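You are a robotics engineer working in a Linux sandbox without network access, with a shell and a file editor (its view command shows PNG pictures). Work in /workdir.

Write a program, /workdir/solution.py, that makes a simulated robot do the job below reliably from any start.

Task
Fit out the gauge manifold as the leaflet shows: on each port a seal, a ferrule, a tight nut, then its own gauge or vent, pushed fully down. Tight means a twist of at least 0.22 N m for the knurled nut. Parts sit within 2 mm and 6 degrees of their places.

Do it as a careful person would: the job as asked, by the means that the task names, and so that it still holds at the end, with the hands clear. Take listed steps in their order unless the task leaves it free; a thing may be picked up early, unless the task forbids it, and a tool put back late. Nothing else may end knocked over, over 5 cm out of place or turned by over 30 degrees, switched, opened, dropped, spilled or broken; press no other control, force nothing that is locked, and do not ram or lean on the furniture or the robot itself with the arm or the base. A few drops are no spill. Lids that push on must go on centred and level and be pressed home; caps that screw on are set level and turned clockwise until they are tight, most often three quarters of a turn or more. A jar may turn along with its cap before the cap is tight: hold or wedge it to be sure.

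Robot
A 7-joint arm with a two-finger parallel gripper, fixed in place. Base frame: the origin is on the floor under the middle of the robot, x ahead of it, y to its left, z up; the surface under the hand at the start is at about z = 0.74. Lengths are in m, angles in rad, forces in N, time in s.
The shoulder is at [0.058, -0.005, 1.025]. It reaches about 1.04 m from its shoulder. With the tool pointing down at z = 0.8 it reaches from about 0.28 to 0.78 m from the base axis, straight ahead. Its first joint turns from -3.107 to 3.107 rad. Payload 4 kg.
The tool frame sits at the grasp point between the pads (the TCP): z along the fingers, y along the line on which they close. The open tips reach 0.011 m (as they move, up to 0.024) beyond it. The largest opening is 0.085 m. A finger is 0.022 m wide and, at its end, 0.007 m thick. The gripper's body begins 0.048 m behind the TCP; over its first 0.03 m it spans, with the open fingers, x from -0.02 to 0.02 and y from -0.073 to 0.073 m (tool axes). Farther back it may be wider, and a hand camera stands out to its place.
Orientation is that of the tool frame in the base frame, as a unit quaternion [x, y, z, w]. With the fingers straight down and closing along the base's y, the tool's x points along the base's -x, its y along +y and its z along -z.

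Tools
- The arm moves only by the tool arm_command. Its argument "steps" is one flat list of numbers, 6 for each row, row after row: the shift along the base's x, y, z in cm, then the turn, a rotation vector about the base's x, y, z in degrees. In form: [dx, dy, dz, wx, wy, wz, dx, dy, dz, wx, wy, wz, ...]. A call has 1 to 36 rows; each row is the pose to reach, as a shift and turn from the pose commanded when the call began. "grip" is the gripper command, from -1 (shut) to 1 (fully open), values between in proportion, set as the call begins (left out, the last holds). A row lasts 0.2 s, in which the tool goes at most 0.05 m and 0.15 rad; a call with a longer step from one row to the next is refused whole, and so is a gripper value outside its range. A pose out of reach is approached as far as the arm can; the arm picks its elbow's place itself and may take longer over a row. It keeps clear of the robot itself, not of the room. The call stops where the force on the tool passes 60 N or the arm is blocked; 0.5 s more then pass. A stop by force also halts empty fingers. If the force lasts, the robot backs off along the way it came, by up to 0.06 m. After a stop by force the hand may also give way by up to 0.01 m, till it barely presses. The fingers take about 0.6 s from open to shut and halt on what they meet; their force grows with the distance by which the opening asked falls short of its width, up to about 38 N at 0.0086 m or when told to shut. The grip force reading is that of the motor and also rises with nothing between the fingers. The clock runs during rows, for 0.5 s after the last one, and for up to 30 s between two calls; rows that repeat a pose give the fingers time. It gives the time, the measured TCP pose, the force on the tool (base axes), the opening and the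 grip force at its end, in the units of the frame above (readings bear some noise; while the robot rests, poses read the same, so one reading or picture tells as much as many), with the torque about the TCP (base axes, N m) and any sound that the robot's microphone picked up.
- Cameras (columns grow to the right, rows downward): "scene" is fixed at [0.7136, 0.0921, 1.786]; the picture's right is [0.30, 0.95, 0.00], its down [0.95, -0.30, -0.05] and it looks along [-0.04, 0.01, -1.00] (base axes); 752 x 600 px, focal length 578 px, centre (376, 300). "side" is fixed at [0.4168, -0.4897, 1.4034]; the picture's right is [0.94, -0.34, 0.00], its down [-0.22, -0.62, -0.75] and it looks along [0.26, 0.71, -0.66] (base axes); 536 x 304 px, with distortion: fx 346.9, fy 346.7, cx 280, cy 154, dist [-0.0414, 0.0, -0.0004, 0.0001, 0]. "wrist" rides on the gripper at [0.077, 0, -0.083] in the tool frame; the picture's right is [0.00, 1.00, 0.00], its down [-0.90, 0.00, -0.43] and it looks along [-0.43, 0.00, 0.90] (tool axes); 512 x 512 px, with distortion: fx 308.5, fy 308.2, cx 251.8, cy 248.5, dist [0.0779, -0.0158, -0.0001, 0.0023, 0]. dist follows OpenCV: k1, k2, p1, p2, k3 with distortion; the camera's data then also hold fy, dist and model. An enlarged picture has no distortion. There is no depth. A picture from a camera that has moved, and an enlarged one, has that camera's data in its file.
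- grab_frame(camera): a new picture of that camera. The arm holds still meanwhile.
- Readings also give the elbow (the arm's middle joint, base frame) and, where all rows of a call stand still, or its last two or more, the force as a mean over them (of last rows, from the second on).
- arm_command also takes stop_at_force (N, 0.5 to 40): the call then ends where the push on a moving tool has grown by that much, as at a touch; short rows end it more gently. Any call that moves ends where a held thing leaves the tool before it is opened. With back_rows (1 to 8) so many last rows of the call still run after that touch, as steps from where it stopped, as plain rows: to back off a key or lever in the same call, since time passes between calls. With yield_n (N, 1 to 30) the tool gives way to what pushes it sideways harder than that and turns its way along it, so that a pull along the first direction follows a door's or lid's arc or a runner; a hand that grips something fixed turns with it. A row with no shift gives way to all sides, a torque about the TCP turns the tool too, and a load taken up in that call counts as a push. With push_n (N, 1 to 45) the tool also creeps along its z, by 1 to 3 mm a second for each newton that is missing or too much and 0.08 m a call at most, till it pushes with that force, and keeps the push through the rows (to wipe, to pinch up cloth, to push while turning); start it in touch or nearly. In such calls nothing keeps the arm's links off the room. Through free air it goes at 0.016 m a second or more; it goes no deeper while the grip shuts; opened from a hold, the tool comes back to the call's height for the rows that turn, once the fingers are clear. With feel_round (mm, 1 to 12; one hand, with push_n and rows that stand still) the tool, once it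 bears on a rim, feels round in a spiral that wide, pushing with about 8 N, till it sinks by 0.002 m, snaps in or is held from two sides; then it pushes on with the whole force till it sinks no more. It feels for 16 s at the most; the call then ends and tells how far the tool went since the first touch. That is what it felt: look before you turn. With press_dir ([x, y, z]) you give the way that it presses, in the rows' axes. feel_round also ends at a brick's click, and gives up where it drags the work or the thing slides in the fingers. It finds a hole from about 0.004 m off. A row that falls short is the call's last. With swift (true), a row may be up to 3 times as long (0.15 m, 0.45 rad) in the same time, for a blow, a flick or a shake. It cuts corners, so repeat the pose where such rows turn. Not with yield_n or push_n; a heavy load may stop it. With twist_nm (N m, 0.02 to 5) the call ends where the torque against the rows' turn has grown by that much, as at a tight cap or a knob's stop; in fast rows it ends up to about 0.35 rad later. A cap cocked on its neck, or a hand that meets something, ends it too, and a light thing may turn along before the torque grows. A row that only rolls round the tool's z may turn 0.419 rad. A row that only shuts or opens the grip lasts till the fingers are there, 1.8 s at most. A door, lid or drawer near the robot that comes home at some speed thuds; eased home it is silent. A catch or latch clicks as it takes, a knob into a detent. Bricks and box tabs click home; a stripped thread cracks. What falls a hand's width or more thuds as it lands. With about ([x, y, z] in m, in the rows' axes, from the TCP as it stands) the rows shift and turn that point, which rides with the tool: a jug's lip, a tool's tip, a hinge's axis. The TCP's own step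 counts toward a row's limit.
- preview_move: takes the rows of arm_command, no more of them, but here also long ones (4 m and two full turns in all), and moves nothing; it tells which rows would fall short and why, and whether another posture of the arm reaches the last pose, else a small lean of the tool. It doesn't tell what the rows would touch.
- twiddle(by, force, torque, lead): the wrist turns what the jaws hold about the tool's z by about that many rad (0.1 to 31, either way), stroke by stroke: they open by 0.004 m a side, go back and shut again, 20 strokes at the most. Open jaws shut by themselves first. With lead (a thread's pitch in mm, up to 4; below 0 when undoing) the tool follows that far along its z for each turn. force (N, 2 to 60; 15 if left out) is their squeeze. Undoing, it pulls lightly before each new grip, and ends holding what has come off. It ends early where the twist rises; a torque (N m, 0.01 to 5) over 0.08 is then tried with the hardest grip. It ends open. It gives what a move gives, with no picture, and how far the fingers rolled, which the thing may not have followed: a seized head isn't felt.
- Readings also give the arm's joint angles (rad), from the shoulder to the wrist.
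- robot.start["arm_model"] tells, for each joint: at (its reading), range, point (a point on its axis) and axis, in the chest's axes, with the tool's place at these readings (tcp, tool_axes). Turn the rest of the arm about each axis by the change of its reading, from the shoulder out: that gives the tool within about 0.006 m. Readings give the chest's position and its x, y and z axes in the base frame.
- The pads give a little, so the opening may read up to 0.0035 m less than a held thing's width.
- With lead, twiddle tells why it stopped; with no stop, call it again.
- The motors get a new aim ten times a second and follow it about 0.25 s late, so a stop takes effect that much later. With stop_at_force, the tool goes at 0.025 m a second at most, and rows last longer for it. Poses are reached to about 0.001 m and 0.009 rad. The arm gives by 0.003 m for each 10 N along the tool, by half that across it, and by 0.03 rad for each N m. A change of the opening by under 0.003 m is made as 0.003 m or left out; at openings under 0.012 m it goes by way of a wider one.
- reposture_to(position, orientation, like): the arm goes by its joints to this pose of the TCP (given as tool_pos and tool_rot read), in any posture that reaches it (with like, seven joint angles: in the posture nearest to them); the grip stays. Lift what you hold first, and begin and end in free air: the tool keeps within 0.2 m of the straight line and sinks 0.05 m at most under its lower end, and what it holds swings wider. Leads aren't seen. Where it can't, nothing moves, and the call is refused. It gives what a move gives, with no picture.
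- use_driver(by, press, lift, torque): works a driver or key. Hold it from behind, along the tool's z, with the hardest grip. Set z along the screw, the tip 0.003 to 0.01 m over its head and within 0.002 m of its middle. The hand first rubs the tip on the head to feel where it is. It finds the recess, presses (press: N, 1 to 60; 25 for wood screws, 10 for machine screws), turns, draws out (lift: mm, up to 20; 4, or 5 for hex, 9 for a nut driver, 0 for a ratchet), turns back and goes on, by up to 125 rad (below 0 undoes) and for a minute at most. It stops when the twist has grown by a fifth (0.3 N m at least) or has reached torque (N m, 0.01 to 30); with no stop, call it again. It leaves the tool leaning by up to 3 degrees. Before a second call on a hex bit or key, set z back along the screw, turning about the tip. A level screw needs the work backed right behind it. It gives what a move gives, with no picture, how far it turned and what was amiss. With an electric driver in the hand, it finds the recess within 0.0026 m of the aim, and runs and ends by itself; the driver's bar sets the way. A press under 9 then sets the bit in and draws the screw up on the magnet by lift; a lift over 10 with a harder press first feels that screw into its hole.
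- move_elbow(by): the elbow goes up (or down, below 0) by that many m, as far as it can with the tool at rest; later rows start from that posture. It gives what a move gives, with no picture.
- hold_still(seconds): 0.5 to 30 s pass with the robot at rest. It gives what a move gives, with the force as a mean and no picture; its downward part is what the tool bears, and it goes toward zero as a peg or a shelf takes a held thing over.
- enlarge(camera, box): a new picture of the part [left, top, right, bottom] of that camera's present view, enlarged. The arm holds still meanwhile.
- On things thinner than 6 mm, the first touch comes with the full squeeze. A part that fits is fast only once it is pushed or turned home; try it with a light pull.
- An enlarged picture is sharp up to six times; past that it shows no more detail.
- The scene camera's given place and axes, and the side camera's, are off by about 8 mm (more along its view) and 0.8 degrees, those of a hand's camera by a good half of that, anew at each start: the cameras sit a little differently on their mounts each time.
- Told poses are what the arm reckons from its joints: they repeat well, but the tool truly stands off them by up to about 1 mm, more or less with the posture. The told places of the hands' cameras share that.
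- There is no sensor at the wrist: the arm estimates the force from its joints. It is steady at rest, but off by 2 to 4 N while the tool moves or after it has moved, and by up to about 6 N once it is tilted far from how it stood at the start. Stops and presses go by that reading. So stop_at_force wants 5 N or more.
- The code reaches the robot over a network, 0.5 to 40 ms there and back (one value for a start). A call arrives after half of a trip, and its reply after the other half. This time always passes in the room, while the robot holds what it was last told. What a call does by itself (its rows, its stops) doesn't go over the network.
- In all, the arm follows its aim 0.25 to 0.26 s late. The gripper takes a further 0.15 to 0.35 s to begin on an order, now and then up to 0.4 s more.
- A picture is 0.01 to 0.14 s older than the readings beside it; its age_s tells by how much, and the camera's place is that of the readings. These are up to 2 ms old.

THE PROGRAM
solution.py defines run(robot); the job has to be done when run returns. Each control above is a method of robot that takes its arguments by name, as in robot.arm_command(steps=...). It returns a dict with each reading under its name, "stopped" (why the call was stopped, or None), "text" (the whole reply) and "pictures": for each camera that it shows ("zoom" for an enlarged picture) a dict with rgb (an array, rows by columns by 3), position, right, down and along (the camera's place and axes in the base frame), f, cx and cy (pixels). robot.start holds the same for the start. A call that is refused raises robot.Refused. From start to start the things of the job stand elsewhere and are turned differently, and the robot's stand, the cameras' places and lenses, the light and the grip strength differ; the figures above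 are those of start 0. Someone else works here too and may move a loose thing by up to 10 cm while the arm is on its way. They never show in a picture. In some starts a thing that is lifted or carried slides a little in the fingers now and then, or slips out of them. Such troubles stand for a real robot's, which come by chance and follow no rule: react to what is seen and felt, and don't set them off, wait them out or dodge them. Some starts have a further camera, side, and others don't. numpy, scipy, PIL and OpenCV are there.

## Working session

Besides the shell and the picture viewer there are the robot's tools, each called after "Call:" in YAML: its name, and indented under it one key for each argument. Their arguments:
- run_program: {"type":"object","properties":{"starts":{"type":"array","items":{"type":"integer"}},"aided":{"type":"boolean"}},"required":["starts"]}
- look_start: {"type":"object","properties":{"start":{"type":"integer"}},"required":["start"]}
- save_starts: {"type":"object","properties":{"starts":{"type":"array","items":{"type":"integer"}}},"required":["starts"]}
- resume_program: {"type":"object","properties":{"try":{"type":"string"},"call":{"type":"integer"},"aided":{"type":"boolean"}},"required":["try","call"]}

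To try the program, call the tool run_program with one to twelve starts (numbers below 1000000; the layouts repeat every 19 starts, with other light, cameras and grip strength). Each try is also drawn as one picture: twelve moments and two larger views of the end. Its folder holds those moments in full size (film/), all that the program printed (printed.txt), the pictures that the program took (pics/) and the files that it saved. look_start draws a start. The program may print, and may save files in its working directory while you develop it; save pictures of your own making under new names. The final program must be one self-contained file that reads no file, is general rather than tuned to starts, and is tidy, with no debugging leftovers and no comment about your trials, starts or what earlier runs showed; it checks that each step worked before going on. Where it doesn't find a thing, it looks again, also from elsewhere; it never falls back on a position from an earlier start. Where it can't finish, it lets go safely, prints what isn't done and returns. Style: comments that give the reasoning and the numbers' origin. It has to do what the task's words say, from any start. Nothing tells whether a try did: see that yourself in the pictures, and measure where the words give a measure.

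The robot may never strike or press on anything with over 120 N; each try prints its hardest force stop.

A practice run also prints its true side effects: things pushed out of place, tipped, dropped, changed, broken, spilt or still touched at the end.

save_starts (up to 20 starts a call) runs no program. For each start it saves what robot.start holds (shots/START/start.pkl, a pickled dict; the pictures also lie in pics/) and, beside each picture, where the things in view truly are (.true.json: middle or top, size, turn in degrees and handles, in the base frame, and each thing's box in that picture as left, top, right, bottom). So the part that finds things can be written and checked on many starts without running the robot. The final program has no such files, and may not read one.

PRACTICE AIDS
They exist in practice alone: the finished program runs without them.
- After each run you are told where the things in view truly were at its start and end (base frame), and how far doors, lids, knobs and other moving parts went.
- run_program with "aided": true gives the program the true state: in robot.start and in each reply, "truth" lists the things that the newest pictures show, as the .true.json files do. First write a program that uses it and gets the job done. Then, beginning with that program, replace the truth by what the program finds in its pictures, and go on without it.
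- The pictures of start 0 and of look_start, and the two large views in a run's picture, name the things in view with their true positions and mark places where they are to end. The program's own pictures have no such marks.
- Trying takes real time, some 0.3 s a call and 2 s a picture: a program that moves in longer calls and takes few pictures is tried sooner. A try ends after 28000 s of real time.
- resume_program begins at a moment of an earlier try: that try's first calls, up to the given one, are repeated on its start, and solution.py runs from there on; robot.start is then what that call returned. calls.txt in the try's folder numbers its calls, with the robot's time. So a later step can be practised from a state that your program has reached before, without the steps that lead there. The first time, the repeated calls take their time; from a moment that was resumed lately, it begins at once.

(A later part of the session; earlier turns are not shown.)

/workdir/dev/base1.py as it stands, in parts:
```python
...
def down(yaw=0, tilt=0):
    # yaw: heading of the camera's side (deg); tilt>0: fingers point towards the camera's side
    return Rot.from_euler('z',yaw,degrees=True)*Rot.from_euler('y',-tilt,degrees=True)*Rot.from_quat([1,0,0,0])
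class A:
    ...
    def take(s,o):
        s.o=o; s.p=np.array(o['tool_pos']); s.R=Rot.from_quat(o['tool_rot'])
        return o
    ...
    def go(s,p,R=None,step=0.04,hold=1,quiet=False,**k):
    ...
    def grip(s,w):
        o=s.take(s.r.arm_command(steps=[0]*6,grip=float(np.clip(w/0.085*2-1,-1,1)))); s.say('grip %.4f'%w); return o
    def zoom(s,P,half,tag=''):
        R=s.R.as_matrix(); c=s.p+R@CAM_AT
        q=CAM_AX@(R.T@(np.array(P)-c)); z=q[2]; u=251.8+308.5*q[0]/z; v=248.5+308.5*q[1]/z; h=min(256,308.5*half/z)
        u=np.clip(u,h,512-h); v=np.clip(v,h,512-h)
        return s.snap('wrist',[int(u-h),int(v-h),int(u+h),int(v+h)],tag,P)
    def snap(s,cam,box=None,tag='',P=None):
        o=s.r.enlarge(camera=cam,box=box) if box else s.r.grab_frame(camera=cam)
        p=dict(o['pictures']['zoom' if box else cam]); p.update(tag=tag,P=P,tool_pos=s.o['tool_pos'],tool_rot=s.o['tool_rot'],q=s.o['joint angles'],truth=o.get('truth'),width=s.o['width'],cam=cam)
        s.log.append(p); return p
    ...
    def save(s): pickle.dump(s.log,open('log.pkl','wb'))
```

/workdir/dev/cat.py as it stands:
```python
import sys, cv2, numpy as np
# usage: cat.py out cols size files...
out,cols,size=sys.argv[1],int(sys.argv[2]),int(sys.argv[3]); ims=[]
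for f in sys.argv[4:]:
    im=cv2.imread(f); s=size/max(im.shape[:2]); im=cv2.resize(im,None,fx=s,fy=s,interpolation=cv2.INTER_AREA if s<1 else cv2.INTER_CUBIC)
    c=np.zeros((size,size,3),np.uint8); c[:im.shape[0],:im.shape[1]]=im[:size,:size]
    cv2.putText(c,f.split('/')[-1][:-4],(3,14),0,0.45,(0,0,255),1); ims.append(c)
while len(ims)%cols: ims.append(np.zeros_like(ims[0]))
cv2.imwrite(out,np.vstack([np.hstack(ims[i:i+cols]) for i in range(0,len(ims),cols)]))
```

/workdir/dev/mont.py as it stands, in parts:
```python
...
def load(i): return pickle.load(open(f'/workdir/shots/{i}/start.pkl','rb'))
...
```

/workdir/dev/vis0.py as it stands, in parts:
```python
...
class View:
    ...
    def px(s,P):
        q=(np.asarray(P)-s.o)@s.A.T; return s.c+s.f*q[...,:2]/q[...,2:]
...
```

Call:
resume_program:
  try: "runs/008_start0"
  call: 54
  aided: true

```text
start 0: the program ran to its end; ended at 174 s after 34 calls; force stops 0; side effects: vm nut0 is still touched; picture: runs/009_start0/film.png
truly, at the start (base frame, m): rubber seal middle [0.741, -0.128, 0.757], turned -98.0 degrees; brass ferrule middle [0.728, 0.135, 0.745], turned 113.0 degrees; thermal gauge middle [0.585, 0.206, 0.794], turned 79.0 degrees; rubber seal middle [0.749, -0.069, 0.757], turned -98.0 degrees; brass ferrule middle [0.511, 0.061, 0.745], turned -15.0 degrees; thermocouple gauge middle [0.634, 0.291, 0.793], turned 178.0 degrees; rubber seal middle [0.682, -0.12, 0.757], turned -98.0 degrees; brass ferrule middle [0.571, 0.437, 0.745], turned 134.0 degrees; cold cathode gauge middle [0.795, 0.562, 0.795], turned -150.0 degrees; rubber seal middle [0.69, -0.061, 0.757], turned -98.0 degrees; brass ferrule middle [0.554, 0.274, 0.745], turned 85.0 degrees; vent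 fitting middle [0.812, 0.394, 0.786], turned 4.0 degrees; knurled nut middle [0.581, 0.083, 0.749], turned 25.0 degrees; knurled nut middle [0.777, 0.028, 0.749], turned -146.0 degrees; knurled nut middle [0.786, 0.149, 0.749], turned -101.0 degrees; knurled nut middle [0.575, -0.137, 0.749], turned -13.0 degrees
truly, at the end (base frame, m): rubber seal middle [0.741, -0.129, 0.757], turned -98.0 degrees; brass ferrule middle [0.728, 0.135, 0.745], turned 113.0 degrees; thermal gauge middle [0.585, 0.206, 0.794], turned 79.0 degrees; rubber seal middle [0.749, -0.069, 0.757], turned -98.0 degrees; brass ferrule middle [0.685, 0.04, 0.817], turned -15.0 degrees; thermocouple gauge middle [0.634, 0.291, 0.793], turned 178.0 degrees; rubber seal middle [0.682, -0.121, 0.757], turned -98.0 degrees; brass ferrule middle [0.571, 0.437, 0.745], turned 134.0 degrees; cold cathode gauge middle [0.795, 0.562, 0.795], turned -150.0 degrees; rubber seal middle [0.685, 0.04, 0.81], turned -96.0 degrees; brass ferrule middle [0.554, 0.274, 0.745], turned 85.0 degrees; vent fitting middle [0.812, 0.394, 0.786], turned 4.0 degrees; knurled nut middle [0.685, 0.04, 0.817], turned -166.0 degrees; knurled nut middle [0.777, 0.028, 0.749], turned -146.0 degrees; knurled nut middle [0.786, 0.149, 0.749], turned -101.0 degrees; knurled nut middle [0.575, -0.137, 0.749], turned -13.0 degrees

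   ["joints allow a turn about the tool's z of: [2.443, -4.538]"] 149.9
   TRUTH knurled nut [0.685, 0.04, 0.818] 0 -26.0 [0.809, 0.827]
0 5 [0.02, 0.28, 0.12] [-0.2, 3.6, 1.4] [0.6846, 0.0407, 0.833] -74.8
   ["joints allow a turn about the tool's z of: [2.094, -4.887]"] 151.5
   TRUTH knurled nut [0.685, 0.04, 0.818] 0 -46.0 [0.809, 0.827]
grip 0.0500 [0.6848, 0.04, 0.8329] F [0.2, 0.5, -1.4] M [-0.06, 0.19, 0.01] w 0.0499 0.0 q [0.185, 0.946, 0.279, 1.066, -0.246, 1.159, -1.227] 
go [0.6845 0.0404 0.8331] [0.6847, 0.0401, 0.8332] F [0.3, 0.2, -0.2] M [0.0, -0.01, 0.06] w 0.0499 0.1 q [-0.019, 0.953, -0.195, 1.052, 0.18, 1.152, 0.616] 
grip 0.0000 [0.6845, 0.0405, 0.8333] F [0.2, -0.7, -0.4] M [0.21, 0.31, 0.12] w 0.0408 37.9 q [-0.019, 0.953, -0.195, 1.052, 0.18, 1.154, 0.616] 
1 0 [0.31, 0.23, -0.05] [-0.3, -0.5, -0.8] [0.6844, 0.0406, 0.8332] 25.0
   ["joints allow a turn about the tool's z of: [3.84, -3.142]"] 159.8
   TRUTH knurled nut [0.685, 0.04, 0.818] 0 -66.0 [0.809, 0.827]
1 1 [-0.36, -0.04, -0.08] [-1.4, 1.4, -0.1] [0.6844, 0.0406, 0.8331] 5.2
   ["joints allow a turn about the tool's z of: [3.491, -3.491]"] 161.4
   TRUTH knurled nut [0.685, 0.04, 0.818] 0 -86.0 [0.809, 0.827]
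1 2 [0.5, 0.28, -0.14] [0.0, -1.2, -1.4] [0.6844, 0.0407, 0.833] -14.9
   ["joints allow a turn about the tool's z of: [3.142, -3.84]"] 162.9
   TRUTH knurled nut [0.685, 0.04, 0.818] 0 -106.0 [0.809, 0.827]
1 3 [0.18, 0.29, 0.06] [0.2, -0.6, -1.6] [0.6845, 0.0407, 0.8329] -35.0
   ["joints allow a turn about the tool's z of: [2.793, -4.189]"] 164.4
   TRUTH knurled nut [0.685, 0.04, 0.818] 0 -126.0 [0.809, 0.827]
1 4 [-0.48, 0.38, 0.02] [0.4, 2.8, -0.7] [0.6848, 0.0407, 0.8328] -55.2
   ["joints allow a turn about the tool's z of: [2.443, -4.538]"] 165.9
   TRUTH knurled nut [0.685, 0.04, 0.817] 0 -146.0 [0.808, 0.826]
1 5 [0.23, 0.03, 0.04] [-0.9, 0.2, 0.1] [0.6849, 0.0408, 0.8327] -74.9
   ["joints allow a turn about the tool's z of: [2.094, -4.887]"] 167.5
   TRUTH knurled nut [0.685, 0.04, 0.817] 0 -166.0 [0.808, 0.826]
grip 0.0500 [0.6849, 0.0408, 0.8327] F [0.2, 0.4, -0.7] M [0.2, 0.28, 0.01] w 0.0499 0.1 q [0.183, 0.948, 0.281, 1.065, -0.253, 1.162, -1.222] 
go [0.6845 0.0404 0.8331] [0.6845, 0.0401, 0.8333] F [0.1, 1.5, -0.5] M [-0.24, 0.23, -0.01] w 0.0499 0.0 q [-0.021, 0.949, -0.194, 1.058, 0.175, 1.147, 0.62] 
grip 0.0000 [0.6843, 0.0403, 0.8332] F [0.7, 1.5, -0.6] M [-0.18, 0.25, -0.02] w 0.0408 37.5 q [-0.021, 0.951, -0.194, 1.058, 0.175, 1.147, 0.62]
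```

```bash
cd /workdir; cat > dev/e3.py <<'E'
def show(o,name='nut'):
    for t in o.get('truth') or []:
        if name in t['name'] and np.hypot(t['centre'][0]-0.685,t['centre'][1]-0.04)<0.03: return (t['centre'][2],t['yaw'])
def extra(o): return [l for l in o['text'].split('\n') if l.split(':')[0] not in ('time_s','tool_pos','tool_rot','ft_force','moment','width','gripper_force','joint angles','elbow','chest position','chest axes',"joints allow a turn about the tool's z of")]
def run(robot):
    robot.start=robot.hold_still(seconds=0.5)
    a=A(robot)
    PORT=np.array([0.6845,0.0404,0.8156]); Z=np.array([0,0,1.])
    P=PORT+Z*0.0172
    big=0
    for k in range(3):
        for i in range(10):
            o=a.take(robot.arm_command(steps=[x for j in range(1,5) for x in (0,0,-0.001*j,0,0,-3*j)],twist_nm=0.6)); print(k,i,o['moment'][2],o['ft_force'][2],round(np.degrees(np.arctan2(a.R.as_matrix()[1,0],a.R.as_matrix()[0,0])),1),show(a.zoom(PORT,0.03)),extra(o))
            big+=abs(o['moment'][2])>0.5
            if big>4: return
        a.grip(0.05); a.go(P,down(45,0),quiet=True); a.grip(0.0)
E
cat dev/base1.py dev/e3.py > solution.py
```

```text
(no output)
```

Call:
resume_program:
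  try: "runs/009_start0"
  call: 88
  aided: true

```text
start 0: the program ran to its end; ended at 239 s after 70 calls; force stops 0; side effects: vm nut0 is still touched; picture: runs/010_start0/film.png
truly, at the start (base frame, m): rubber seal middle [0.741, -0.128, 0.757], turned -98.0 degrees; brass ferrule middle [0.728, 0.135, 0.745], turned 113.0 degrees; thermal gauge middle [0.585, 0.206, 0.794], turned 79.0 degrees; rubber seal middle [0.749, -0.069, 0.757], turned -98.0 degrees; brass ferrule middle [0.511, 0.061, 0.745], turned -15.0 degrees; thermocouple gauge middle [0.634, 0.291, 0.793], turned 178.0 degrees; rubber seal middle [0.682, -0.12, 0.757], turned -98.0 degrees; brass ferrule middle [0.571, 0.437, 0.745], turned 134.0 degrees; cold cathode gauge middle [0.795, 0.562, 0.795], turned -150.0 degrees; rubber seal middle [0.69, -0.061, 0.757], turned -98.0 degrees; brass ferrule middle [0.554, 0.274, 0.745], turned 85.0 degrees; vent fitting middle [0.812, 0.394, 0.786], turned 4.0 degrees; knurled nut middle [0.581, 0.083, 0.749], turned 25.0 degrees; knurled nut middle [0.777, 0.028, 0.749], turned -146.0 degrees; knurled nut middle [0.786, 0.149, 0.749], turned -101.0 degrees; knurled nut middle [0.575, -0.137, 0.749], turned -13.0 degrees
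truly, at the end (base frame, m): rubber seal middle [0.741, -0.129, 0.757], turned -98.0 degrees; brass ferrule middle [0.728, 0.135, 0.745], turned 113.0 degrees; thermal gauge middle [0.585, 0.206, 0.794], turned 79.0 degrees; rubber seal middle [0.749, -0.069, 0.757], turned -98.0 degrees; brass ferrule middle [0.685, 0.04, 0.817], turned -15.0 degrees; thermocouple gauge middle [0.634, 0.291, 0.793], turned 178.0 degrees; rubber seal middle [0.682, -0.121, 0.757], turned -98.0 degrees; brass ferrule middle [0.571, 0.437, 0.745], turned 134.0 degrees; cold cathode gauge middle [0.795, 0.562, 0.795], turned -150.0 degrees; rubber seal middle [0.685, 0.04, 0.81], turned -96.0 degrees; brass ferrule middle [0.554, 0.274, 0.745], turned 85.0 degrees; vent fitting middle [0.812, 0.394, 0.786], turned 4.0 degrees; knurled nut middle [0.685, 0.04, 0.817], turned 45.0 degrees; knurled nut middle [0.777, 0.028, 0.749], turned -146.0 degrees; knurled nut middle [0.786, 0.149, 0.749], turned -101.0 degrees; knurled nut middle [0.575, -0.137, 0.749], turned -13.0 degrees
0 0 0.09 0.9 32.7 (0.817, -178.0) []
0 1 -0.05 -1.5 21.1 (0.817, 170.0) []
0 2 0.21 -1.1 9.2 (0.817, 161.0) []
0 3 0.05 0.0 -2.6 (0.817, 150.0) []
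0 4 0.11 -1.7 -14.9 (0.817, 144.0) []
0 5 -0.12 -0.4 -26.8 (0.817, 141.0) []
0 6 -0.11 -2.2 -35.9 (0.817, 136.0) ['stopped in row 4: the torque grew by the amount asked; the commanded pose is now the measured one']
0 7 -0.11 -0.6 -47.6 (0.817, 124.0) []
0 8 -0.17 -0.8 -52.0 (0.817, 122.0) ['stopped in row 4: the torque grew by the amount asked; the commanded pose is now the measured one']
0 9 -0.09 -1.1 -55.9 (0.817, 120.0) ['stopped in row 3: the torque grew by the amount asked; the commanded pose is now the measured one']
grip 0.0500 [0.6847, 0.0402, 0.8324] F [0.5, 1.3, -1.7] M [-0.02, 0.2, 0.07] w 0.0499 0.0 q [0.161, 0.941, 0.215, 1.068, -0.185, 1.147, -0.923] 
grip 0.0000 [0.6845, 0.0402, 0.8329] F [-0.6, 1.4, -0.6] M [0.14, 0.15, 0.05] w 0.0403 37.8 q [-0.017, 0.953, -0.188, 1.051, 0.169, 1.154, 0.62] 
1 0 0.2 -2.5 33.0 (0.817, 112.0) []
1 1 -0.02 -0.8 21.3 (0.817, 102.0) []
1 2 0.0 -1.8 9.2 (0.817, 92.0) []
1 3 0.33 -2.1 -2.4 (0.817, 91.0) []
1 4 0.36 -1.6 -14.5 (0.817, 87.0) []
1 5 0.27 -1.6 -26.7 (0.817, 87.0) []
1 6 0.1 0.4 -38.6 (0.817, 82.0) []
1 7 0.39 -0.6 -50.2 (0.817, 78.0) []
1 8 0.24 0.2 -62.7 (0.817, 76.0) []
1 9 0.12 -1.4 -74.7 (0.817, 71.0) []
grip 0.0500 [0.6847, 0.0404, 0.833] F [-1.5, -0.7, -1.0] M [0.25, -0.04, -0.14] w 0.0499 0.1 q [0.19, 0.948, 0.293, 1.065, -0.26, 1.162, -1.223] 
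grip 0.0000 [0.6845, 0.0405, 0.8325] F [1.0, 0.2, -0.9] M [0.08, 0.44, 0.01] w 0.0408 37.6 q [-0.019, 0.951, -0.188, 1.056, 0.168, 1.147, 0.63] 
2 0 -0.42 -1.8 33.2 (0.817, 63.0) []
2 1 -0.22 -2.0 25.0 (0.817, 63.0) ['stopped in row 4: the torque grew by the amount asked; the commanded pose is now the measured one']
2 2 0.56 -1.0 14.0 (0.817, 54.0) []
2 3 0.15 -0.7 1.5 (0.817, 54.0) []
2 4 0.3 -1.4 -10.1 (0.817, 54.0) []
2 5 0.18 -1.8 -22.4 (0.817, 54.0) []
2 6 -0.04 -2.2 -27.3 (0.817, 55.0) ['stopped in row 3: the torque grew by the amount asked; the commanded pose is now the measured one']
2 7 0.49 -2.1 -38.1 (0.817, 46.0) []
2 8 0.04 1.6 -50.8 (0.817, 45.0) []
2 9 0.37 0.0 -62.4 (0.817, 45.0) []
grip 0.0500 [0.684, 0.0407, 0.8322] F [1.1, 0.9, -1.6] M [-0.01, 0.35, 0.04] w 0.0499 0.1 q [0.175, 0.942, 0.251, 1.072, -0.22, 1.15, -1.037] 
grip 0.0000 [0.6845, 0.0408, 0.8325] F [0.1, -0.9, -1.7] M [0.47, 0.51, 0.15] w 0.0408 37.6 q [-0.014, 0.953, -0.182, 1.052, 0.166, 1.15, 0.623]
```

```bash
cd /workdir; R=$(ls -d runs/* | tail -1); echo $R; cut -c1-200 $R/printed.txt; tail -3 $R/calls.txt
```

```text
runs/010_start0
0 0 0.09 0.9 32.7 (0.817, -178.0) []
0 1 -0.05 -1.5 21.1 (0.817, 170.0) []
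0 2 0.21 -1.1 9.2 (0.817, 161.0) []
0 3 0.05 0.0 -2.6 (0.817, 150.0) []
0 4 0.11 -1.7 -14.9 (0.817, 144.0) []
0 5 -0.12 -0.4 -26.8 (0.817, 141.0) []
0 6 -0.11 -2.2 -35.9 (0.817, 136.0) ['stopped in row 4: the torque grew by the amount asked; the commanded pose is now the measured one']
0 7 -0.11 -0.6 -47.6 (0.817, 124.0) []
0 8 -0.17 -0.8 -52.0 (0.817, 122.0) ['stopped in row 4: the torque grew by the amount asked; the commanded pose is now the measured one']
0 9 -0.09 -1.1 -55.9 (0.817, 120.0) ['stopped in row 3: the torque grew by the amount asked; the commanded pose is now the measured one']
grip 0.0500 [0.6847, 0.0402, 0.8324] F [0.5, 1.3, -1.7] M [-0.02, 0.2, 0.07] w 0.0499 0.0 q [0.161, 0.941, 0.215, 1.068, -0.185, 1.147, -0.923] 
grip 0.0000 [0.6845, 0.0402, 0.8329] F [-0.6, 1.4, -0.6] M [0.14, 0.15, 0.05] w 0.0403 37.8 q [-0.017, 0.953, -0.188, 1.051, 0.169, 1.154, 0.62] 
1 0 0.2 -2.5 33.0 (0.817, 112.0) []
1 1 -0.02 -0.8 21.3 (0.817, 102.0) []
1 2 0.0 -1.8 9.2 (0.817, 92.0) []
1 3 0.33 -2.1 -2.4 (0.817, 91.0) []
1 4 0.36 -1.6 -14.5 (0.817, 87.0) []
1 5 0.27 -1.6 -26.7 (0.817, 87.0) []
1 6 0.1 0.4 -38.6 (0.817, 82.0) []
1 7 0.39 -0.6 -50.2 (0.817, 78.0) []
1 8 0.24 0.2 -62.7 (0.817, 76.0) []
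1 9 0.12 -1.4 -74.7 (0.817, 71.0) []
grip 0.0500 [0.6847, 0.0404, 0.833] F [-1.5, -0.7, -1.0] M [0.25, -0.04, -0.14] w 0.0499 0.1 q [0.19, 0.948, 0.293, 1.065, -0.26, 1.162, -1.223] 
grip 0.0000 [0.6845, 0.0405, 0.8325] F [1.0, 0.2, -0.9] M [0.08, 0.44, 0.01] w 0.0408 37.6 q [-0.019, 0.951, -0.188, 1.056, 0.168, 1.147, 0.63] 
2 0 -0.42 -1.8 33.2 (0.817, 63.0) []
2 1 -0.22 -2.0 25.0 (0.817, 63.0) ['stopped in row 4: the torque grew by the amount asked; the commanded pose is now the measured one']
2 2 0.56 -1.0 14.0 (0.817, 54.0) []
2 3 0.15 -0.7 1.5 (0.817, 54.0) []
2 4 0.3 -1.4 -10.1 (0.817, 54.0) []
2 5 0.18 -1.8 -22.4 (0.817, 54.0) []
2 6 -0.04 -2.2 -27.3 (0.817, 55.0) ['stopped in row 3: the torque grew by the amount asked; the commanded pose is now the measured one']
2 7 0.49 -2.1 -38.1 (0.817, 46.0) []
2 8 0.04 1.6 -50.8 (0.817, 45.0) []
2 9 0.37 0.0 -62.4 (0.817, 45.0) []
grip 0.0500 [0.684, 0.0407, 0.8322] F [1.1, 0.9, -1.6] M [-0.01, 0.35, 0.04] w 0.0499 0.1 q [0.175, 0.942, 0.251, 1.072, -0.22, 1.15, -1.037] 
grip 0.0000 [0.6845, 0.0408, 0.8325] F [0.1, -0.9, -1.7] M [0.47, 0.51, 0.15] w 0.0408 37.6 q [-0.014, 0.953, -0.182, 1.052, 0.166, 1.15, 0.623] 
156 233.8 s arm_command
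157 237.5 s arm_command
158 239.3 s arm_command
```

```bash
cd /workdir; cat > dev/e3.py <<'E'
def show(o,name='nut'):
    for t in o.get('truth') or []:
        if name in t['name'] and np.hypot(t['centre'][0]-0.685,t['centre'][1]-0.04)<0.03: return (t['centre'],t['yaw'],t['tilt'],t['foot_top_z'])
def extra(o): return [l for l in o['text'].split('\n') if l.split(':')[0] not in ('time_s','tool_pos','tool_rot','ft_force','moment','width','gripper_force','joint angles','elbow','chest position','chest axes',"joints allow a turn about the tool's z of")]
def run(robot):
    robot.start=robot.hold_still(seconds=0.5)
    a=A(robot)
    PORT=np.array([0.6845,0.0404,0.8156]); Z=np.array([0,0,1.])
    P=PORT+Z*0.0172
    for tq in (0.15,0.25,0.3,0.35,0.45,0.6):
        o=a.take(robot.twiddle(by=1.5,force=30,torque=tq,lead=1.3)); print(tq,o['time_s'],o['moment'][2],round(np.degrees(np.arctan2(a.R.as_matrix()[1,0],a.R.as_matrix()[0,0])),1),show(a.zoom(PORT,0.03)),extra(o))
        a.go(P,down(45,0),quiet=True)
    a.go(P+Z*0.13,down(0,0),quiet=True,grip=0.7)
    S=np.array([0.585,0.206,0.83])
    a.go([0.585,0.206,0.96],quiet=True);a.go(S+Z*0.06,quiet=True); a.zoom(S,0.06,'gauge'); a.go(S,step=0.02); a.grip(0.0); a.zoom(S,0.06,'gauge')
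    a.go(S+Z*0.13,quiet=True); a.zoom(a.p-Z*0.03,0.06,'gauge held')
    a.go(PORT+Z*0.14,quiet=True); print(show(a.zoom(a.p-Z*0.07,0.06,'gauge held'),'gauge'))
    a.go(PORT+Z*0.106); print(show(a.zoom(a.p-Z*0.07,0.06,'gauge held'),'gauge'))
    for i in range(14):
        o=a.go(a.p-Z*0.003,step=0.001,hold=0); print(show(a.zoom(a.p-Z*0.05,0.06,'gauge held'),'gauge'),extra(o))
        if o['ft_force'][2]>30: break
    a.save()
E
cat dev/base1.py dev/e3.py > solution.py
```

```text
(no output)
```

Call:
resume_program:
  try: "runs/009_start0"
  call: 88
  aided: true

```text
start 0: the program ran to its end; ended at 296 s after 60 calls; force stops 0; side effects: vm thermal is still touched; picture: runs/011_start0/film.png
truly, at the start (base frame, m): rubber seal middle [0.741, -0.128, 0.757], turned -98.0 degrees; brass ferrule middle [0.728, 0.135, 0.745], turned 113.0 degrees; thermal gauge middle [0.585, 0.206, 0.794], turned 79.0 degrees; rubber seal middle [0.749, -0.069, 0.757], turned -98.0 degrees; brass ferrule middle [0.511, 0.061, 0.745], turned -15.0 degrees; thermocouple gauge middle [0.634, 0.291, 0.793], turned 178.0 degrees; rubber seal middle [0.682, -0.12, 0.757], turned -98.0 degrees; brass ferrule middle [0.571, 0.437, 0.745], turned 134.0 degrees; cold cathode gauge middle [0.795, 0.562, 0.795], turned -150.0 degrees; rubber seal middle [0.69, -0.061, 0.757], turned -98.0 degrees; brass ferrule middle [0.554, 0.274, 0.745], turned 85.0 degrees; vent fitting middle [0.812, 0.394, 0.786], turned 4.0 degrees; knurled nut middle [0.581, 0.083, 0.749], turned 25.0 degrees; knurled nut middle [0.777, 0.028, 0.749], turned -146.0 degrees; knurled nut middle [0.786, 0.149, 0.749], turned -101.0 degrees; knurled nut middle [0.575, -0.137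, 0.749], turned -13.0 degrees
truly, at the end (base frame, m): rubber seal middle [0.741, -0.129, 0.757], turned -98.0 degrees; brass ferrule middle [0.728, 0.135, 0.745], turned 113.0 degrees; thermal gauge middle [0.685, 0.04, 0.85], turned 79.0 degrees; rubber seal middle [0.749, -0.069, 0.757], turned -98.0 degrees; thermocouple gauge middle [0.634, 0.291, 0.793], turned 178.0 degrees; rubber seal middle [0.682, -0.121, 0.757], turned -98.0 degrees; brass ferrule middle [0.571, 0.437, 0.745], turned 134.0 degrees; cold cathode gauge middle [0.795, 0.562, 0.795], turned -150.0 degrees; brass ferrule middle [0.554, 0.274, 0.745], turned 85.0 degrees; vent fitting middle [0.812, 0.394, 0.786], turned 4.0 degrees; knurled nut middle [0.685, 0.04, 0.817], turned 83.0 degrees; knurled nut middle [0.777, 0.028, 0.749], turned -146.0 degrees; knurled nut middle [0.786, 0.149, 0.749], turned -101.0 degrees; knurled nut middle [0.575, -0.137, 0.749], turned -13.0 degrees; seal board middle [0.715, -0.095, 0.747], turned -98.0 degrees; leaflet middle [0.964, 0.121, 0.873], turned -78.0 degrees
5, 0.0405, 0.9128] F [-1.8, 0.2, -3.7] M [0.0, -0.16, 0.07] w 0.0392 38.5 q [0.061, 0.867, -0.005, 0.944, 0.005, 1.33, -0.072] 
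([0.685, 0.04, 0.877], 79.0, 0, [0.823, 0.931]) []
go [0.6845 0.0405 0.9098] [0.6851, 0.0406, 0.9099] F [-1.1, -0.4, -1.4] M [0.22, -0.07, 0.09] w 0.0392 38.1 q [0.061, 0.869, -0.005, 0.949, 0.005, 1.323, -0.072] 
([0.685, 0.04, 0.874], 79.0, 0, [0.82, 0.928]) []
go [0.6851 0.0406 0.9069] [0.685, 0.0404, 0.9069] F [-0.7, 1.0, -2.5] M [-0.02, 0.01, 0.05] w 0.0392 38.1 q [0.061, 0.871, -0.005, 0.953, 0.005, 1.316, -0.072] 
([0.685, 0.04, 0.871], 79.0, 0, [0.817, 0.925]) []
go [0.685  0.0404 0.9039] [0.6845, 0.0404, 0.9036] F [-0.6, 0.2, -3.8] M [0.26, -0.03, 0.08] w 0.0392 37.8 q [0.061, 0.874, -0.005, 0.96, 0.007, 1.307, -0.072] 
([0.685, 0.04, 0.868], 79.0, 0, [0.814, 0.922]) []
go [0.6845 0.0404 0.9006] [0.6845, 0.0405, 0.9007] F [-1.3, 0.5, -1.6] M [0.2, -0.09, 0.13] w 0.0392 37.6 q [0.061, 0.876, -0.005, 0.965, 0.007, 1.3, -0.072] 
([0.685, 0.04, 0.865], 79.0, 0, [0.811, 0.919]) []
go [0.6845 0.0405 0.8977] [0.6849, 0.0404, 0.8978] F [-1.0, 0.5, -2.2] M [-0.02, -0.11, 0.16] w 0.0392 37.7 q [0.061, 0.878, -0.005, 0.97, 0.007, 1.293, -0.072] 
([0.685, 0.04, 0.862], 79.0, 0, [0.808, 0.916]) []
go [0.6849 0.0404 0.8948] [0.685, 0.0407, 0.8944] F [-0.1, -0.1, -2.1] M [0.18, 0.18, 0.08] w 0.0392 37.8 q [0.061, 0.881, -0.005, 0.976, 0.005, 1.286, -0.072] 
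([0.685, 0.04, 0.858], 79.0, 0, [0.804, 0.913]) []
go [0.685  0.0407 0.8914] [0.685, 0.0405, 0.8915] F [0.2, -0.2, -2.3] M [0.18, 0.23, 0.05] w 0.0392 38.1 q [0.061, 0.883, -0.005, 0.979, 0.005, 1.279, -0.072] 
([0.685, 0.04, 0.856], 79.0, 0, [0.802, 0.91]) []
go [0.685  0.0405 0.8885] [0.6847, 0.0404, 0.8883] F [0.3, 0.9, -2.2] M [-0.05, 0.22, -0.04] w 0.0392 38.1 q [0.061, 0.887, -0.005, 0.986, 0.007, 1.271, -0.072] 
([0.685, 0.04, 0.852], 79.0, 0, [0.798, 0.906]) []
go [0.6847 0.0404 0.8853] [0.685, 0.0404, 0.8858] F [1.3, 0.9, -2.1] M [0.07, 0.34, 0.01] w 0.0392 37.9 q [0.061, 0.888, -0.005, 0.99, 0.007, 1.264, -0.072] 
([0.685, 0.04, 0.85], 79.0, 0, [0.796, 0.904]) []
go [0.685  0.0404 0.8828] [0.685, 0.0404, 0.8858] F [-0.4, 0.6, 3.6] M [0.07, 0.41, 0.01] w 0.0392 37.3 q [0.061, 0.888, -0.005, 0.988, 0.007, 1.264, -0.072] 
([0.685, 0.04, 0.85], 79.0, 0, [0.796, 0.904]) []
go [0.685  0.0404 0.8828] [0.685, 0.0404, 0.8858] F [-1.5, 0.7, 7.6] M [0.04, 0.52, 0.01] w 0.0392 37.6 q [0.061, 0.888, -0.005, 0.988, 0.007, 1.265, -0.072] 
([0.685, 0.04, 0.85], 79.0, 0, [0.796, 0.904]) []
```

```bash
cd /workdir; R=$(ls -d runs/* | tail -1); echo $R; head -12 $R/printed.txt | cut -c1-400; python3 dev/cat.py v/a.png 4 400 $(ls $R/pics/*zoom.png | sed -n '7,11p;15p;19p;$p')
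```

```text
runs/011_start0
0.15 187.6 -0.19 35.0 ([0.685, 0.04, 0.817], -178.0, 0, [0.808, 0.826]) ['mean force: [-0.57, 0.57, -1.33]', 'fingers rolled: 0.035', 'strokes: 2', 'stopped: the twist at the wrist rose to the torque asked for']
0.25 201.7 -0.14 18.8 ([0.685, 0.04, 0.817], 166.0, 0, [0.808, 0.826]) ['mean force: [-0.84, -0.03, 0.17]', 'fingers rolled: 0.367', 'strokes: 2', 'stopped: the twist at the wrist rose to the torque asked for']
0.3 216.1 0.05 26.2 ([0.685, 0.04, 0.817], 151.0, 0, [0.808, 0.826]) ['mean force: [0.82, 1.02, -1.92]', 'fingers rolled: 0.209', 'strokes: 2', 'stopped: the twist at the wrist rose to the torque asked for']
0.35 230.0 0.08 34.3 ([0.685, 0.04, 0.817], 136.0, 0, [0.808, 0.826]) ['mean force: [-1.47, -0.12, -2.33]', 'fingers rolled: 0.035', 'strokes: 2', 'stopped: the twist at the wrist rose to the torque asked for']
0.45 244.9 -0.01 21.2 ([0.685, 0.04, 0.817], 124.0, 0, [0.808, 0.826]) ['mean force: [0.63, 0.8, -1.79]', 'fingers rolled: 0.192', 'strokes: 2', 'stopped: the twist at the wrist rose to the torque asked for']
0.6 262.4 -0.03 -40.9 ([0.685, 0.04, 0.817], 83.0, 0, [0.808, 0.826]) ['mean force: [0.92, -0.35, -0.49]', 'fingers rolled: 1.501', 'strokes: 3']
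go [0.585 0.206 0.83 ] [0.5846, 0.206, 0.8293] F [-0.6, -0.4, -1.2] M [0.15, 0.02, 0.08] w 0.0728 0.1 q [0.361, 0.808, -0.021, 1.361, 0.021, 0.972, -0.393] 
grip 0.0000 [0.5846, 0.2061, 0.8301] F [-0.5, 0.5, -0.4] M [0.19, -0.13, -0.09] w 0.0392 38.0 q [0.361, 0.806, -0.021, 1.361, 0.021, 0.974, -0.391] 
([0.685, 0.04, 0.919], 79.0, 0, [0.865, 0.973])
go [0.6845 0.0404 0.9216] [0.684, 0.0404, 0.9214] F [-1.7, 0.1, -2.4] M [0.23, -0.08, 0.04] w 0.0392 37.5 q [0.061, 0.859, -0.005, 0.932, 0.005, 1.351, -0.072] 
([0.685, 0.04, 0.886], 79.0, 0, [0.831, 0.94])
go [0.684  0.0404 0.9184] [0.6844, 0.0405, 0.9189] F [-0.4, 0.4, -2.9] M [0.19, 0.08, 0.0] w 0.0392 38.3 q [0.061, 0.862, -0.005, 0.934, 0.005, 1.346, -0.072] 
```

View /workdir/v/a.png

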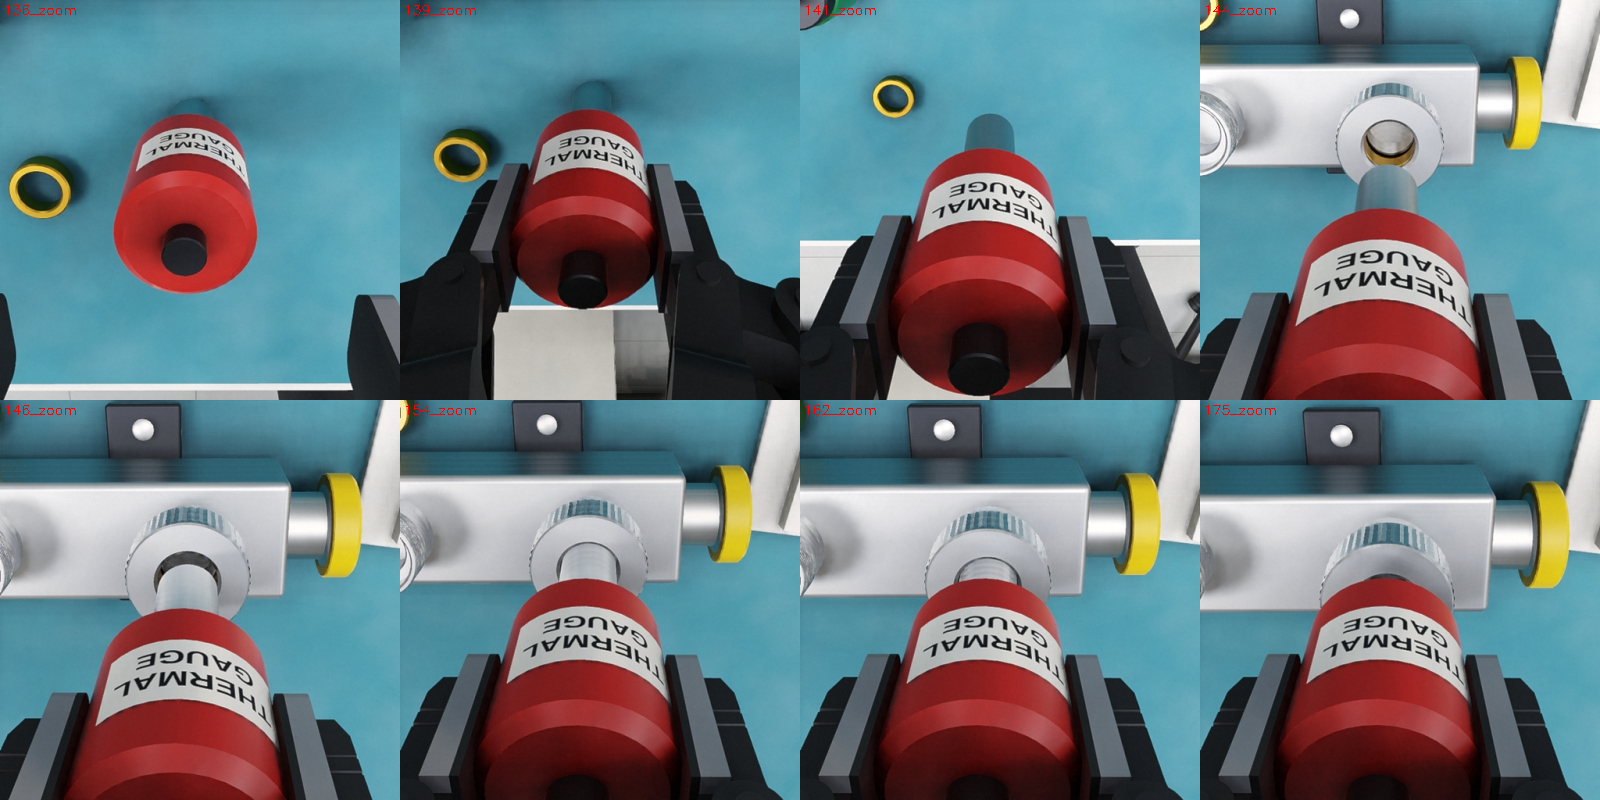

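```bash
cd /workdir; tail -2 runs/011_start0/calls.txt; cat > dev/e3.py <<'E'
def show(o,name='nut'):
    for t in o.get('truth') or []:
        if name in t['name'] and np.hypot(t['centre'][0]-0.685,t['centre'][1]-0.04)<0.03: return (t['centre'],t['yaw'],t['tilt'],t['foot_top_z'])
def extra(o): return [l for l in o['text'].split('\n') if l.split(':')[0] not in ('time_s','tool_pos','tool_rot','ft_force','moment','width','gripper_force','joint angles','elbow','chest position','chest axes',"joints allow a turn about the tool's z of")]
def run(robot):
    robot.start=robot.hold_still(seconds=0.5)
    a=A(robot)
    PORT=np.array([0.6845,0.0404,0.8156]); Z=np.array([0,0,1.])
    for i in range(4):
        o=a.go(a.p-Z*0.003,step=0.001,hold=0); print(show(a.zoom(a.p-Z*0.05,0.06,'gauge held'),'gauge'),extra(o))
    o=a.go(a.p+Z*0.012,step=0.003,hold=0); print(show(a.zoom(a.p-Z*0.05,0.06,'gauge held'),'gauge'),extra(o))
    a.go(PORT+Z*0.15);a.go([0.585,0.206,0.96],quiet=True); a.go([0.585,0.206,0.84],quiet=True); a.go([0.585,0.206,0.825],step=0.001,stop_at_force=5,hold=0); a.grip(0.06); a.go([0.585,0.206,0.96],quiet=True)
    a.go(PORT+Z*0.13,down(45,0),quiet=True)
    P=PORT+Z*0.0172
    for k in range(9):
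        a.go(P,down(45,0),quiet=True); a.grip(0)
        o=a.take(robot.arm_command(steps=[x for j in range(1,21) for x in (0,0,0,0,0,-6*j)])); print(k,o['moment'][2],o['ft_force'],show(a.zoom(PORT,0.03)),extra(o))
        a.take(robot.arm_command(steps=[0]*6,grip=0.2))
    a.go(PORT+Z*0.13,down(0,0),quiet=True)
    print([t for t in a.snap('scene')['truth'] if t['name'] in ('leaflet','seal board') or 'thermal' in t['name']])
E
cat dev/base1.py dev/e3.py > solution.py
```

```text
147 296.2 s arm_command
148 296.2 s enlarge
```

Call:
resume_program:
  try: "runs/011_start0"
  call: 148
  aided: true

```text
start 0: the program ran to its end; ended at 422 s after 65 calls; force stops 0; side effects: none; picture: runs/012_start0/film.png
truly, at the start (base frame, m): rubber seal middle [0.741, -0.128, 0.757], turned -98.0 degrees; brass ferrule middle [0.728, 0.135, 0.745], turned 113.0 degrees; thermal gauge middle [0.585, 0.206, 0.794], turned 79.0 degrees; rubber seal middle [0.749, -0.069, 0.757], turned -98.0 degrees; brass ferrule middle [0.511, 0.061, 0.745], turned -15.0 degrees; thermocouple gauge middle [0.634, 0.291, 0.793], turned 178.0 degrees; rubber seal middle [0.682, -0.12, 0.757], turned -98.0 degrees; brass ferrule middle [0.571, 0.437, 0.745], turned 134.0 degrees; cold cathode gauge middle [0.795, 0.562, 0.795], turned -150.0 degrees; rubber seal middle [0.69, -0.061, 0.757], turned -98.0 degrees; brass ferrule middle [0.554, 0.274, 0.745], turned 85.0 degrees; vent fitting middle [0.812, 0.394, 0.786], turned 4.0 degrees; knurled nut middle [0.581, 0.083, 0.749], turned 25.0 degrees; knurled nut middle [0.777, 0.028, 0.749], turned -146.0 degrees; knurled nut middle [0.786, 0.149, 0.749], turned -101.0 degrees; knurled nut middle [0.575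, -0.137, 0.749], turned -13.0 degrees
truly, at the end (base frame, m): rubber seal middle [0.741, -0.129, 0.757], turned -98.0 degrees; brass ferrule middle [0.728, 0.135, 0.745], turned 113.0 degrees; thermal gauge middle [0.587, 0.205, 0.794], turned 79.0 degrees; rubber seal middle [0.749, -0.069, 0.757], turned -98.0 degrees; brass ferrule middle [0.685, 0.04, 0.817], turned -15.0 degrees; thermocouple gauge middle [0.634, 0.291, 0.793], turned 178.0 degrees; rubber seal middle [0.682, -0.121, 0.757], turned -98.0 degrees; brass ferrule middle [0.571, 0.437, 0.745], turned 134.0 degrees; cold cathode gauge middle [0.795, 0.562, 0.795], turned -150.0 degrees; rubber seal middle [0.685, 0.04, 0.81], turned -96.0 degrees; brass ferrule middle [0.554, 0.274, 0.745], turned 85.0 degrees; vent fitting middle [0.812, 0.394, 0.786], turned 4.0 degrees; knurled nut middle [0.685, 0.04, 0.817], turned 31.0 degrees; knurled nut middle [0.777, 0.028, 0.749], turned -146.0 degrees; knurled nut middle [0.786, 0.149, 0.749], turned -101.0 degrees; knurled nut middle [0.575, -0.137, 0.749], turned -13.0 degrees
37.9 q [0.365, 0.808, -0.014, 1.356, 0.014, 0.977, -0.387] stopped in row 13: the force on the tool changed by as much as was asked; the commanded pose now lies on the row's line, as far along as the tool got
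grip 0.0600 [0.5855, 0.2056, 0.8299] F [-0.5, 0.4, -1.3] M [0.15, 0.08, 0.03] w 0.0605 0.0 q [0.365, 0.808, -0.014, 1.356, 0.014, 0.977, -0.387] 
grip 0.0000 [0.6844, 0.0403, 0.8327] F [-1.9, 0.4, -0.5] M [0.01, -0.41, 0.13] w 0.0408 38.1 q [-0.01, 0.949, -0.166, 1.054, 0.147, 1.147, 0.637] 
0 0.02 [1.1, 0.0, -0.9] ([0.685, 0.04, 0.817], 82.0, 0, [0.808, 0.826]) []
grip 0.0000 [0.684, 0.0401, 0.8329] F [1.1, 0.1, -0.5] M [0.24, 0.27, -0.03] w 0.0403 37.9 q [-0.005, 0.949, -0.162, 1.054, 0.152, 1.148, 0.63] 
1 0.06 [1.7, 0.2, -1.1] ([0.685, 0.04, 0.817], 60.0, 0, [0.808, 0.826]) []
grip 0.0000 [0.6842, 0.0399, 0.8317] F [-1.2, -1.9, -1.1] M [0.15, 0.13, 0.0] w 0.0403 38.1 q [-0.01, 0.953, -0.169, 1.052, 0.15, 1.15, 0.639] 
2 0.34 [1.1, 0.2, -1.8] ([0.685, 0.04, 0.817], 39.0, 0, [0.808, 0.826]) []
grip 0.0000 [0.6843, 0.0401, 0.8333] F [-0.3, 0.6, -1.1] M [-0.01, -0.01, -0.13] w 0.0408 37.4 q [-0.01, 0.948, -0.168, 1.058, 0.148, 1.147, 0.628] 
3 0.24 [2.6, 0.6, -3.4] ([0.685, 0.04, 0.817], 31.0, 0, [0.808, 0.826]) []
grip 0.0000 [0.6842, 0.0403, 0.8324] F [-1.7, 1.1, 0.8] M [-0.04, 0.26, -0.17] w 0.0403 37.3 q [-0.01, 0.948, -0.169, 1.063, 0.154, 1.138, 0.634] 
4 0.6 [-0.2, -0.2, -0.5] ([0.685, 0.04, 0.817], 31.0, 0, [0.808, 0.826]) []
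grip 0.0000 [0.6844, 0.0406, 0.8327] F [-3.0, 0.7, -0.3] M [0.17, -0.03, -0.09] w 0.0403 37.8 q [-0.007, 0.949, -0.168, 1.058, 0.154, 1.145, 0.628] 
5 0.56 [-1.1, 0.0, -1.7] ([0.685, 0.04, 0.817], 31.0, 0, [0.808, 0.826]) []
grip 0.0000 [0.6845, 0.0406, 0.8331] F [-1.5, 1.2, -0.8] M [0.03, 0.03, 0.14] w 0.0403 37.2 q [-0.01, 0.953, -0.171, 1.049, 0.152, 1.154, 0.637] 
6 0.64 [-2.0, 0.7, -1.4] ([0.685, 0.04, 0.817], 31.0, 0, [0.808, 0.826]) []
grip 0.0000 [0.6843, 0.0405, 0.8329] F [-1.7, 0.6, 0.2] M [0.09, 0.27, 0.15] w 0.0403 37.6 q [-0.01, 0.948, -0.169, 1.058, 0.154, 1.145, 0.634] 
7 0.47 [-0.2, 0.9, -0.5] ([0.685, 0.04, 0.817], 31.0, 0, [0.808, 0.826]) []
grip 0.0000 [0.6847, 0.0407, 0.8329] F [-0.6, 0.5, -2.4] M [-0.02, -0.09, -0.11] w 0.0403 37.3 q [-0.009, 0.948, -0.166, 1.058, 0.152, 1.143, 0.628] 
8 0.61 [-2.1, 0.3, -0.4] ([0.685, 0.04, 0.817], 31.0, 0, [0.808, 0.826]) []
[{'name': 'thermal gauge', 'centre': [0.587, 0.205, 0.794], 'size': [0.04, 0.04, 0.108], 'yaw': 79.0, 'tilt': 0, 'foot_top_z': [0.74, 0.848]}]
```

```bash
cd /workdir; R=$(ls -d runs/* | tail -1); echo $R; grep -v '^grip 0.0000' $R/printed.txt | sed 's/ q \[[^]]*\]//' | cut -c1-600
```

```text
runs/012_start0
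go [0.6849 0.0404 0.8829] [0.6849, 0.0404, 0.8859] F [-3.3, 0.5, 11.9] M [0.03, 0.53, 0.01] w 0.0392 37.7 
([0.685, 0.04, 0.85], 79.0, 0, [0.796, 0.904]) []
go [0.6849 0.0404 0.8829] [0.6848, 0.0404, 0.8859] F [-5.1, 0.3, 16.0] M [0.03, 0.55, 0.02] w 0.0392 37.7 
([0.685, 0.04, 0.85], 79.0, 0, [0.796, 0.904]) []
go [0.6848 0.0404 0.8829] [0.6848, 0.0404, 0.8859] F [-6.9, 0.2, 20.2] M [0.04, 0.57, 0.04] w 0.0392 37.6 
([0.685, 0.04, 0.85], 79.0, 0, [0.796, 0.904]) []
go [0.6848 0.0404 0.8829] [0.6849, 0.0404, 0.8859] F [-8.1, 0.0, 22.9] M [0.06, 0.57, 0.04] w 0.0392 37.9 
([0.685, 0.04, 0.85], 79.0, 0, [0.796, 0.904]) []
go [0.6849 0.0404 0.8979] [0.6851, 0.0405, 0.8859] F [-0.5, 0.1, 7.6] M [0.1, 0.39, 0.03] w 0.0392 37.6 
([0.686, 0.04, 0.85], 79.0, 0, [0.796, 0.904]) []
go [0.6845 0.0404 0.9656] [0.6833, 0.0406, 0.9596] F [-0.3, -0.5, -3.6] M [0.11, 0.09, -0.03] w 0.0392 37.5 
go [0.585 0.206 0.825] [0.5855, 0.2056, 0.8299] F [-0.7, 0.3, -1.2] M [0.15, 0.11, 0.03] w 0.0392 37.9 stopped in row 13: the force on the tool changed by as much as was asked; the commanded pose now lies on the row's line, as far along as the tool got
grip 0.0600 [0.5855, 0.2056, 0.8299] F [-0.5, 0.4, -1.3] M [0.15, 0.08, 0.03] w 0.0605 0.0 
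0 0.02 [1.1, 0.0, -0.9] ([0.685, 0.04, 0.817], 82.0, 0, [0.808, 0.826]) []
1 0.06 [1.7, 0.2, -1.1] ([0.685, 0.04, 0.817], 60.0, 0, [0.808, 0.826]) []
2 0.34 [1.1, 0.2, -1.8] ([0.685, 0.04, 0.817], 39.0, 0, [0.808, 0.826]) []
3 0.24 [2.6, 0.6, -3.4] ([0.685, 0.04, 0.817], 31.0, 0, [0.808, 0.826]) []
4 0.6 [-0.2, -0.2, -0.5] ([0.685, 0.04, 0.817], 31.0, 0, [0.808, 0.826]) []
5 0.56 [-1.1, 0.0, -1.7] ([0.685, 0.04, 0.817], 31.0, 0, [0.808, 0.826]) []
6 0.64 [-2.0, 0.7, -1.4] ([0.685, 0.04, 0.817], 31.0, 0, [0.808, 0.826]) []
7 0.47 [-0.2, 0.9, -0.5] ([0.685, 0.04, 0.817], 31.0, 0, [0.808, 0.826]) []
8 0.61 [-2.1, 0.3, -0.4] ([0.685, 0.04, 0.817], 31.0, 0, [0.808, 0.826]) []
[{'name': 'thermal gauge', 'centre': [0.587, 0.205, 0.794], 'size': [0.04, 0.04, 0.108], 'yaw': 79.0, 'tilt': 0, 'foot_top_z': [0.74, 0.848]}]
```

```bash
cd /workdir; cat > dev/prof.py <<'E'
import sys,json,glob; sys.path.insert(0,'dev')
from vis0 import *
FIX=np.array([3.9855,-5.2702,6.0485,-4.2957,-1.231,8.3725])/1000
def ld(f):
    p=json.load(open(f+'.json')); p['rgb']=cv2.imread(f+'.png')[:,:,::-1]; return View(p,FIX)
ims=[]
for n,P in (('022',[0.585,0.206]),('025',[0.634,0.291]),('028',[0.812,0.394]),('030',[0.795,0.562])):
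    v=ld(f'runs/003_start0/pics/{n}_zoom'); P=np.r_[P,0.74]; d=P-v.o; d[2]=0; d/=np.linalg.norm(d); e=np.array([d[1],-d[0],0])
    k=8; s=np.arange(-30*k,30*k)/k/1000*0.85; z=np.arange(118*k,-4*k,-1)/k/1000
    s=np.arange(-26*k,26*k)/k/1000
    G=P+s[None,:,None]*e+z[:,None,None]*[0,0,1]; u=v.px(G).astype(np.float32)
    im=cv2.remap(np.ascontiguousarray(v.rgb[:,:,::-1]),u[...,0],u[...,1],cv2.INTER_CUBIC); im=(255*(im/255)**0.7).astype(np.uint8)
    for zz in range(0,118,5): 
        y=(118-zz)*k; cv2.line(im,(0,y),(26*k*2,y),(255,255,255) if zz%10==0 else (128,128,128),1) if 0 else None
        for ss in range(-25,26,5): cv2.circle(im,((ss+26)*k,y),1,(0,255,255) if zz%10==0 else (255,255,255),-1)
        if zz%10==0: cv2.putText(im,str(zz),(0,y),0,0.4,(0,255,255),1)
    ims.append(im); print(v.o,np.linalg.norm((P-v.o)[:2]))
cv2.imwrite('v/a.png',np.hstack(ims))
E
python3 dev/prof.py
```

```text
[0.3431 0.223  0.8329] 0.2424705992661527
[0.393  0.3085 0.8322] 0.2416819317575527
[0.5763 0.4108 0.865 ] 0.23629877063061863
[0.5559 0.5792 0.855 ] 0.2397192983955329
```

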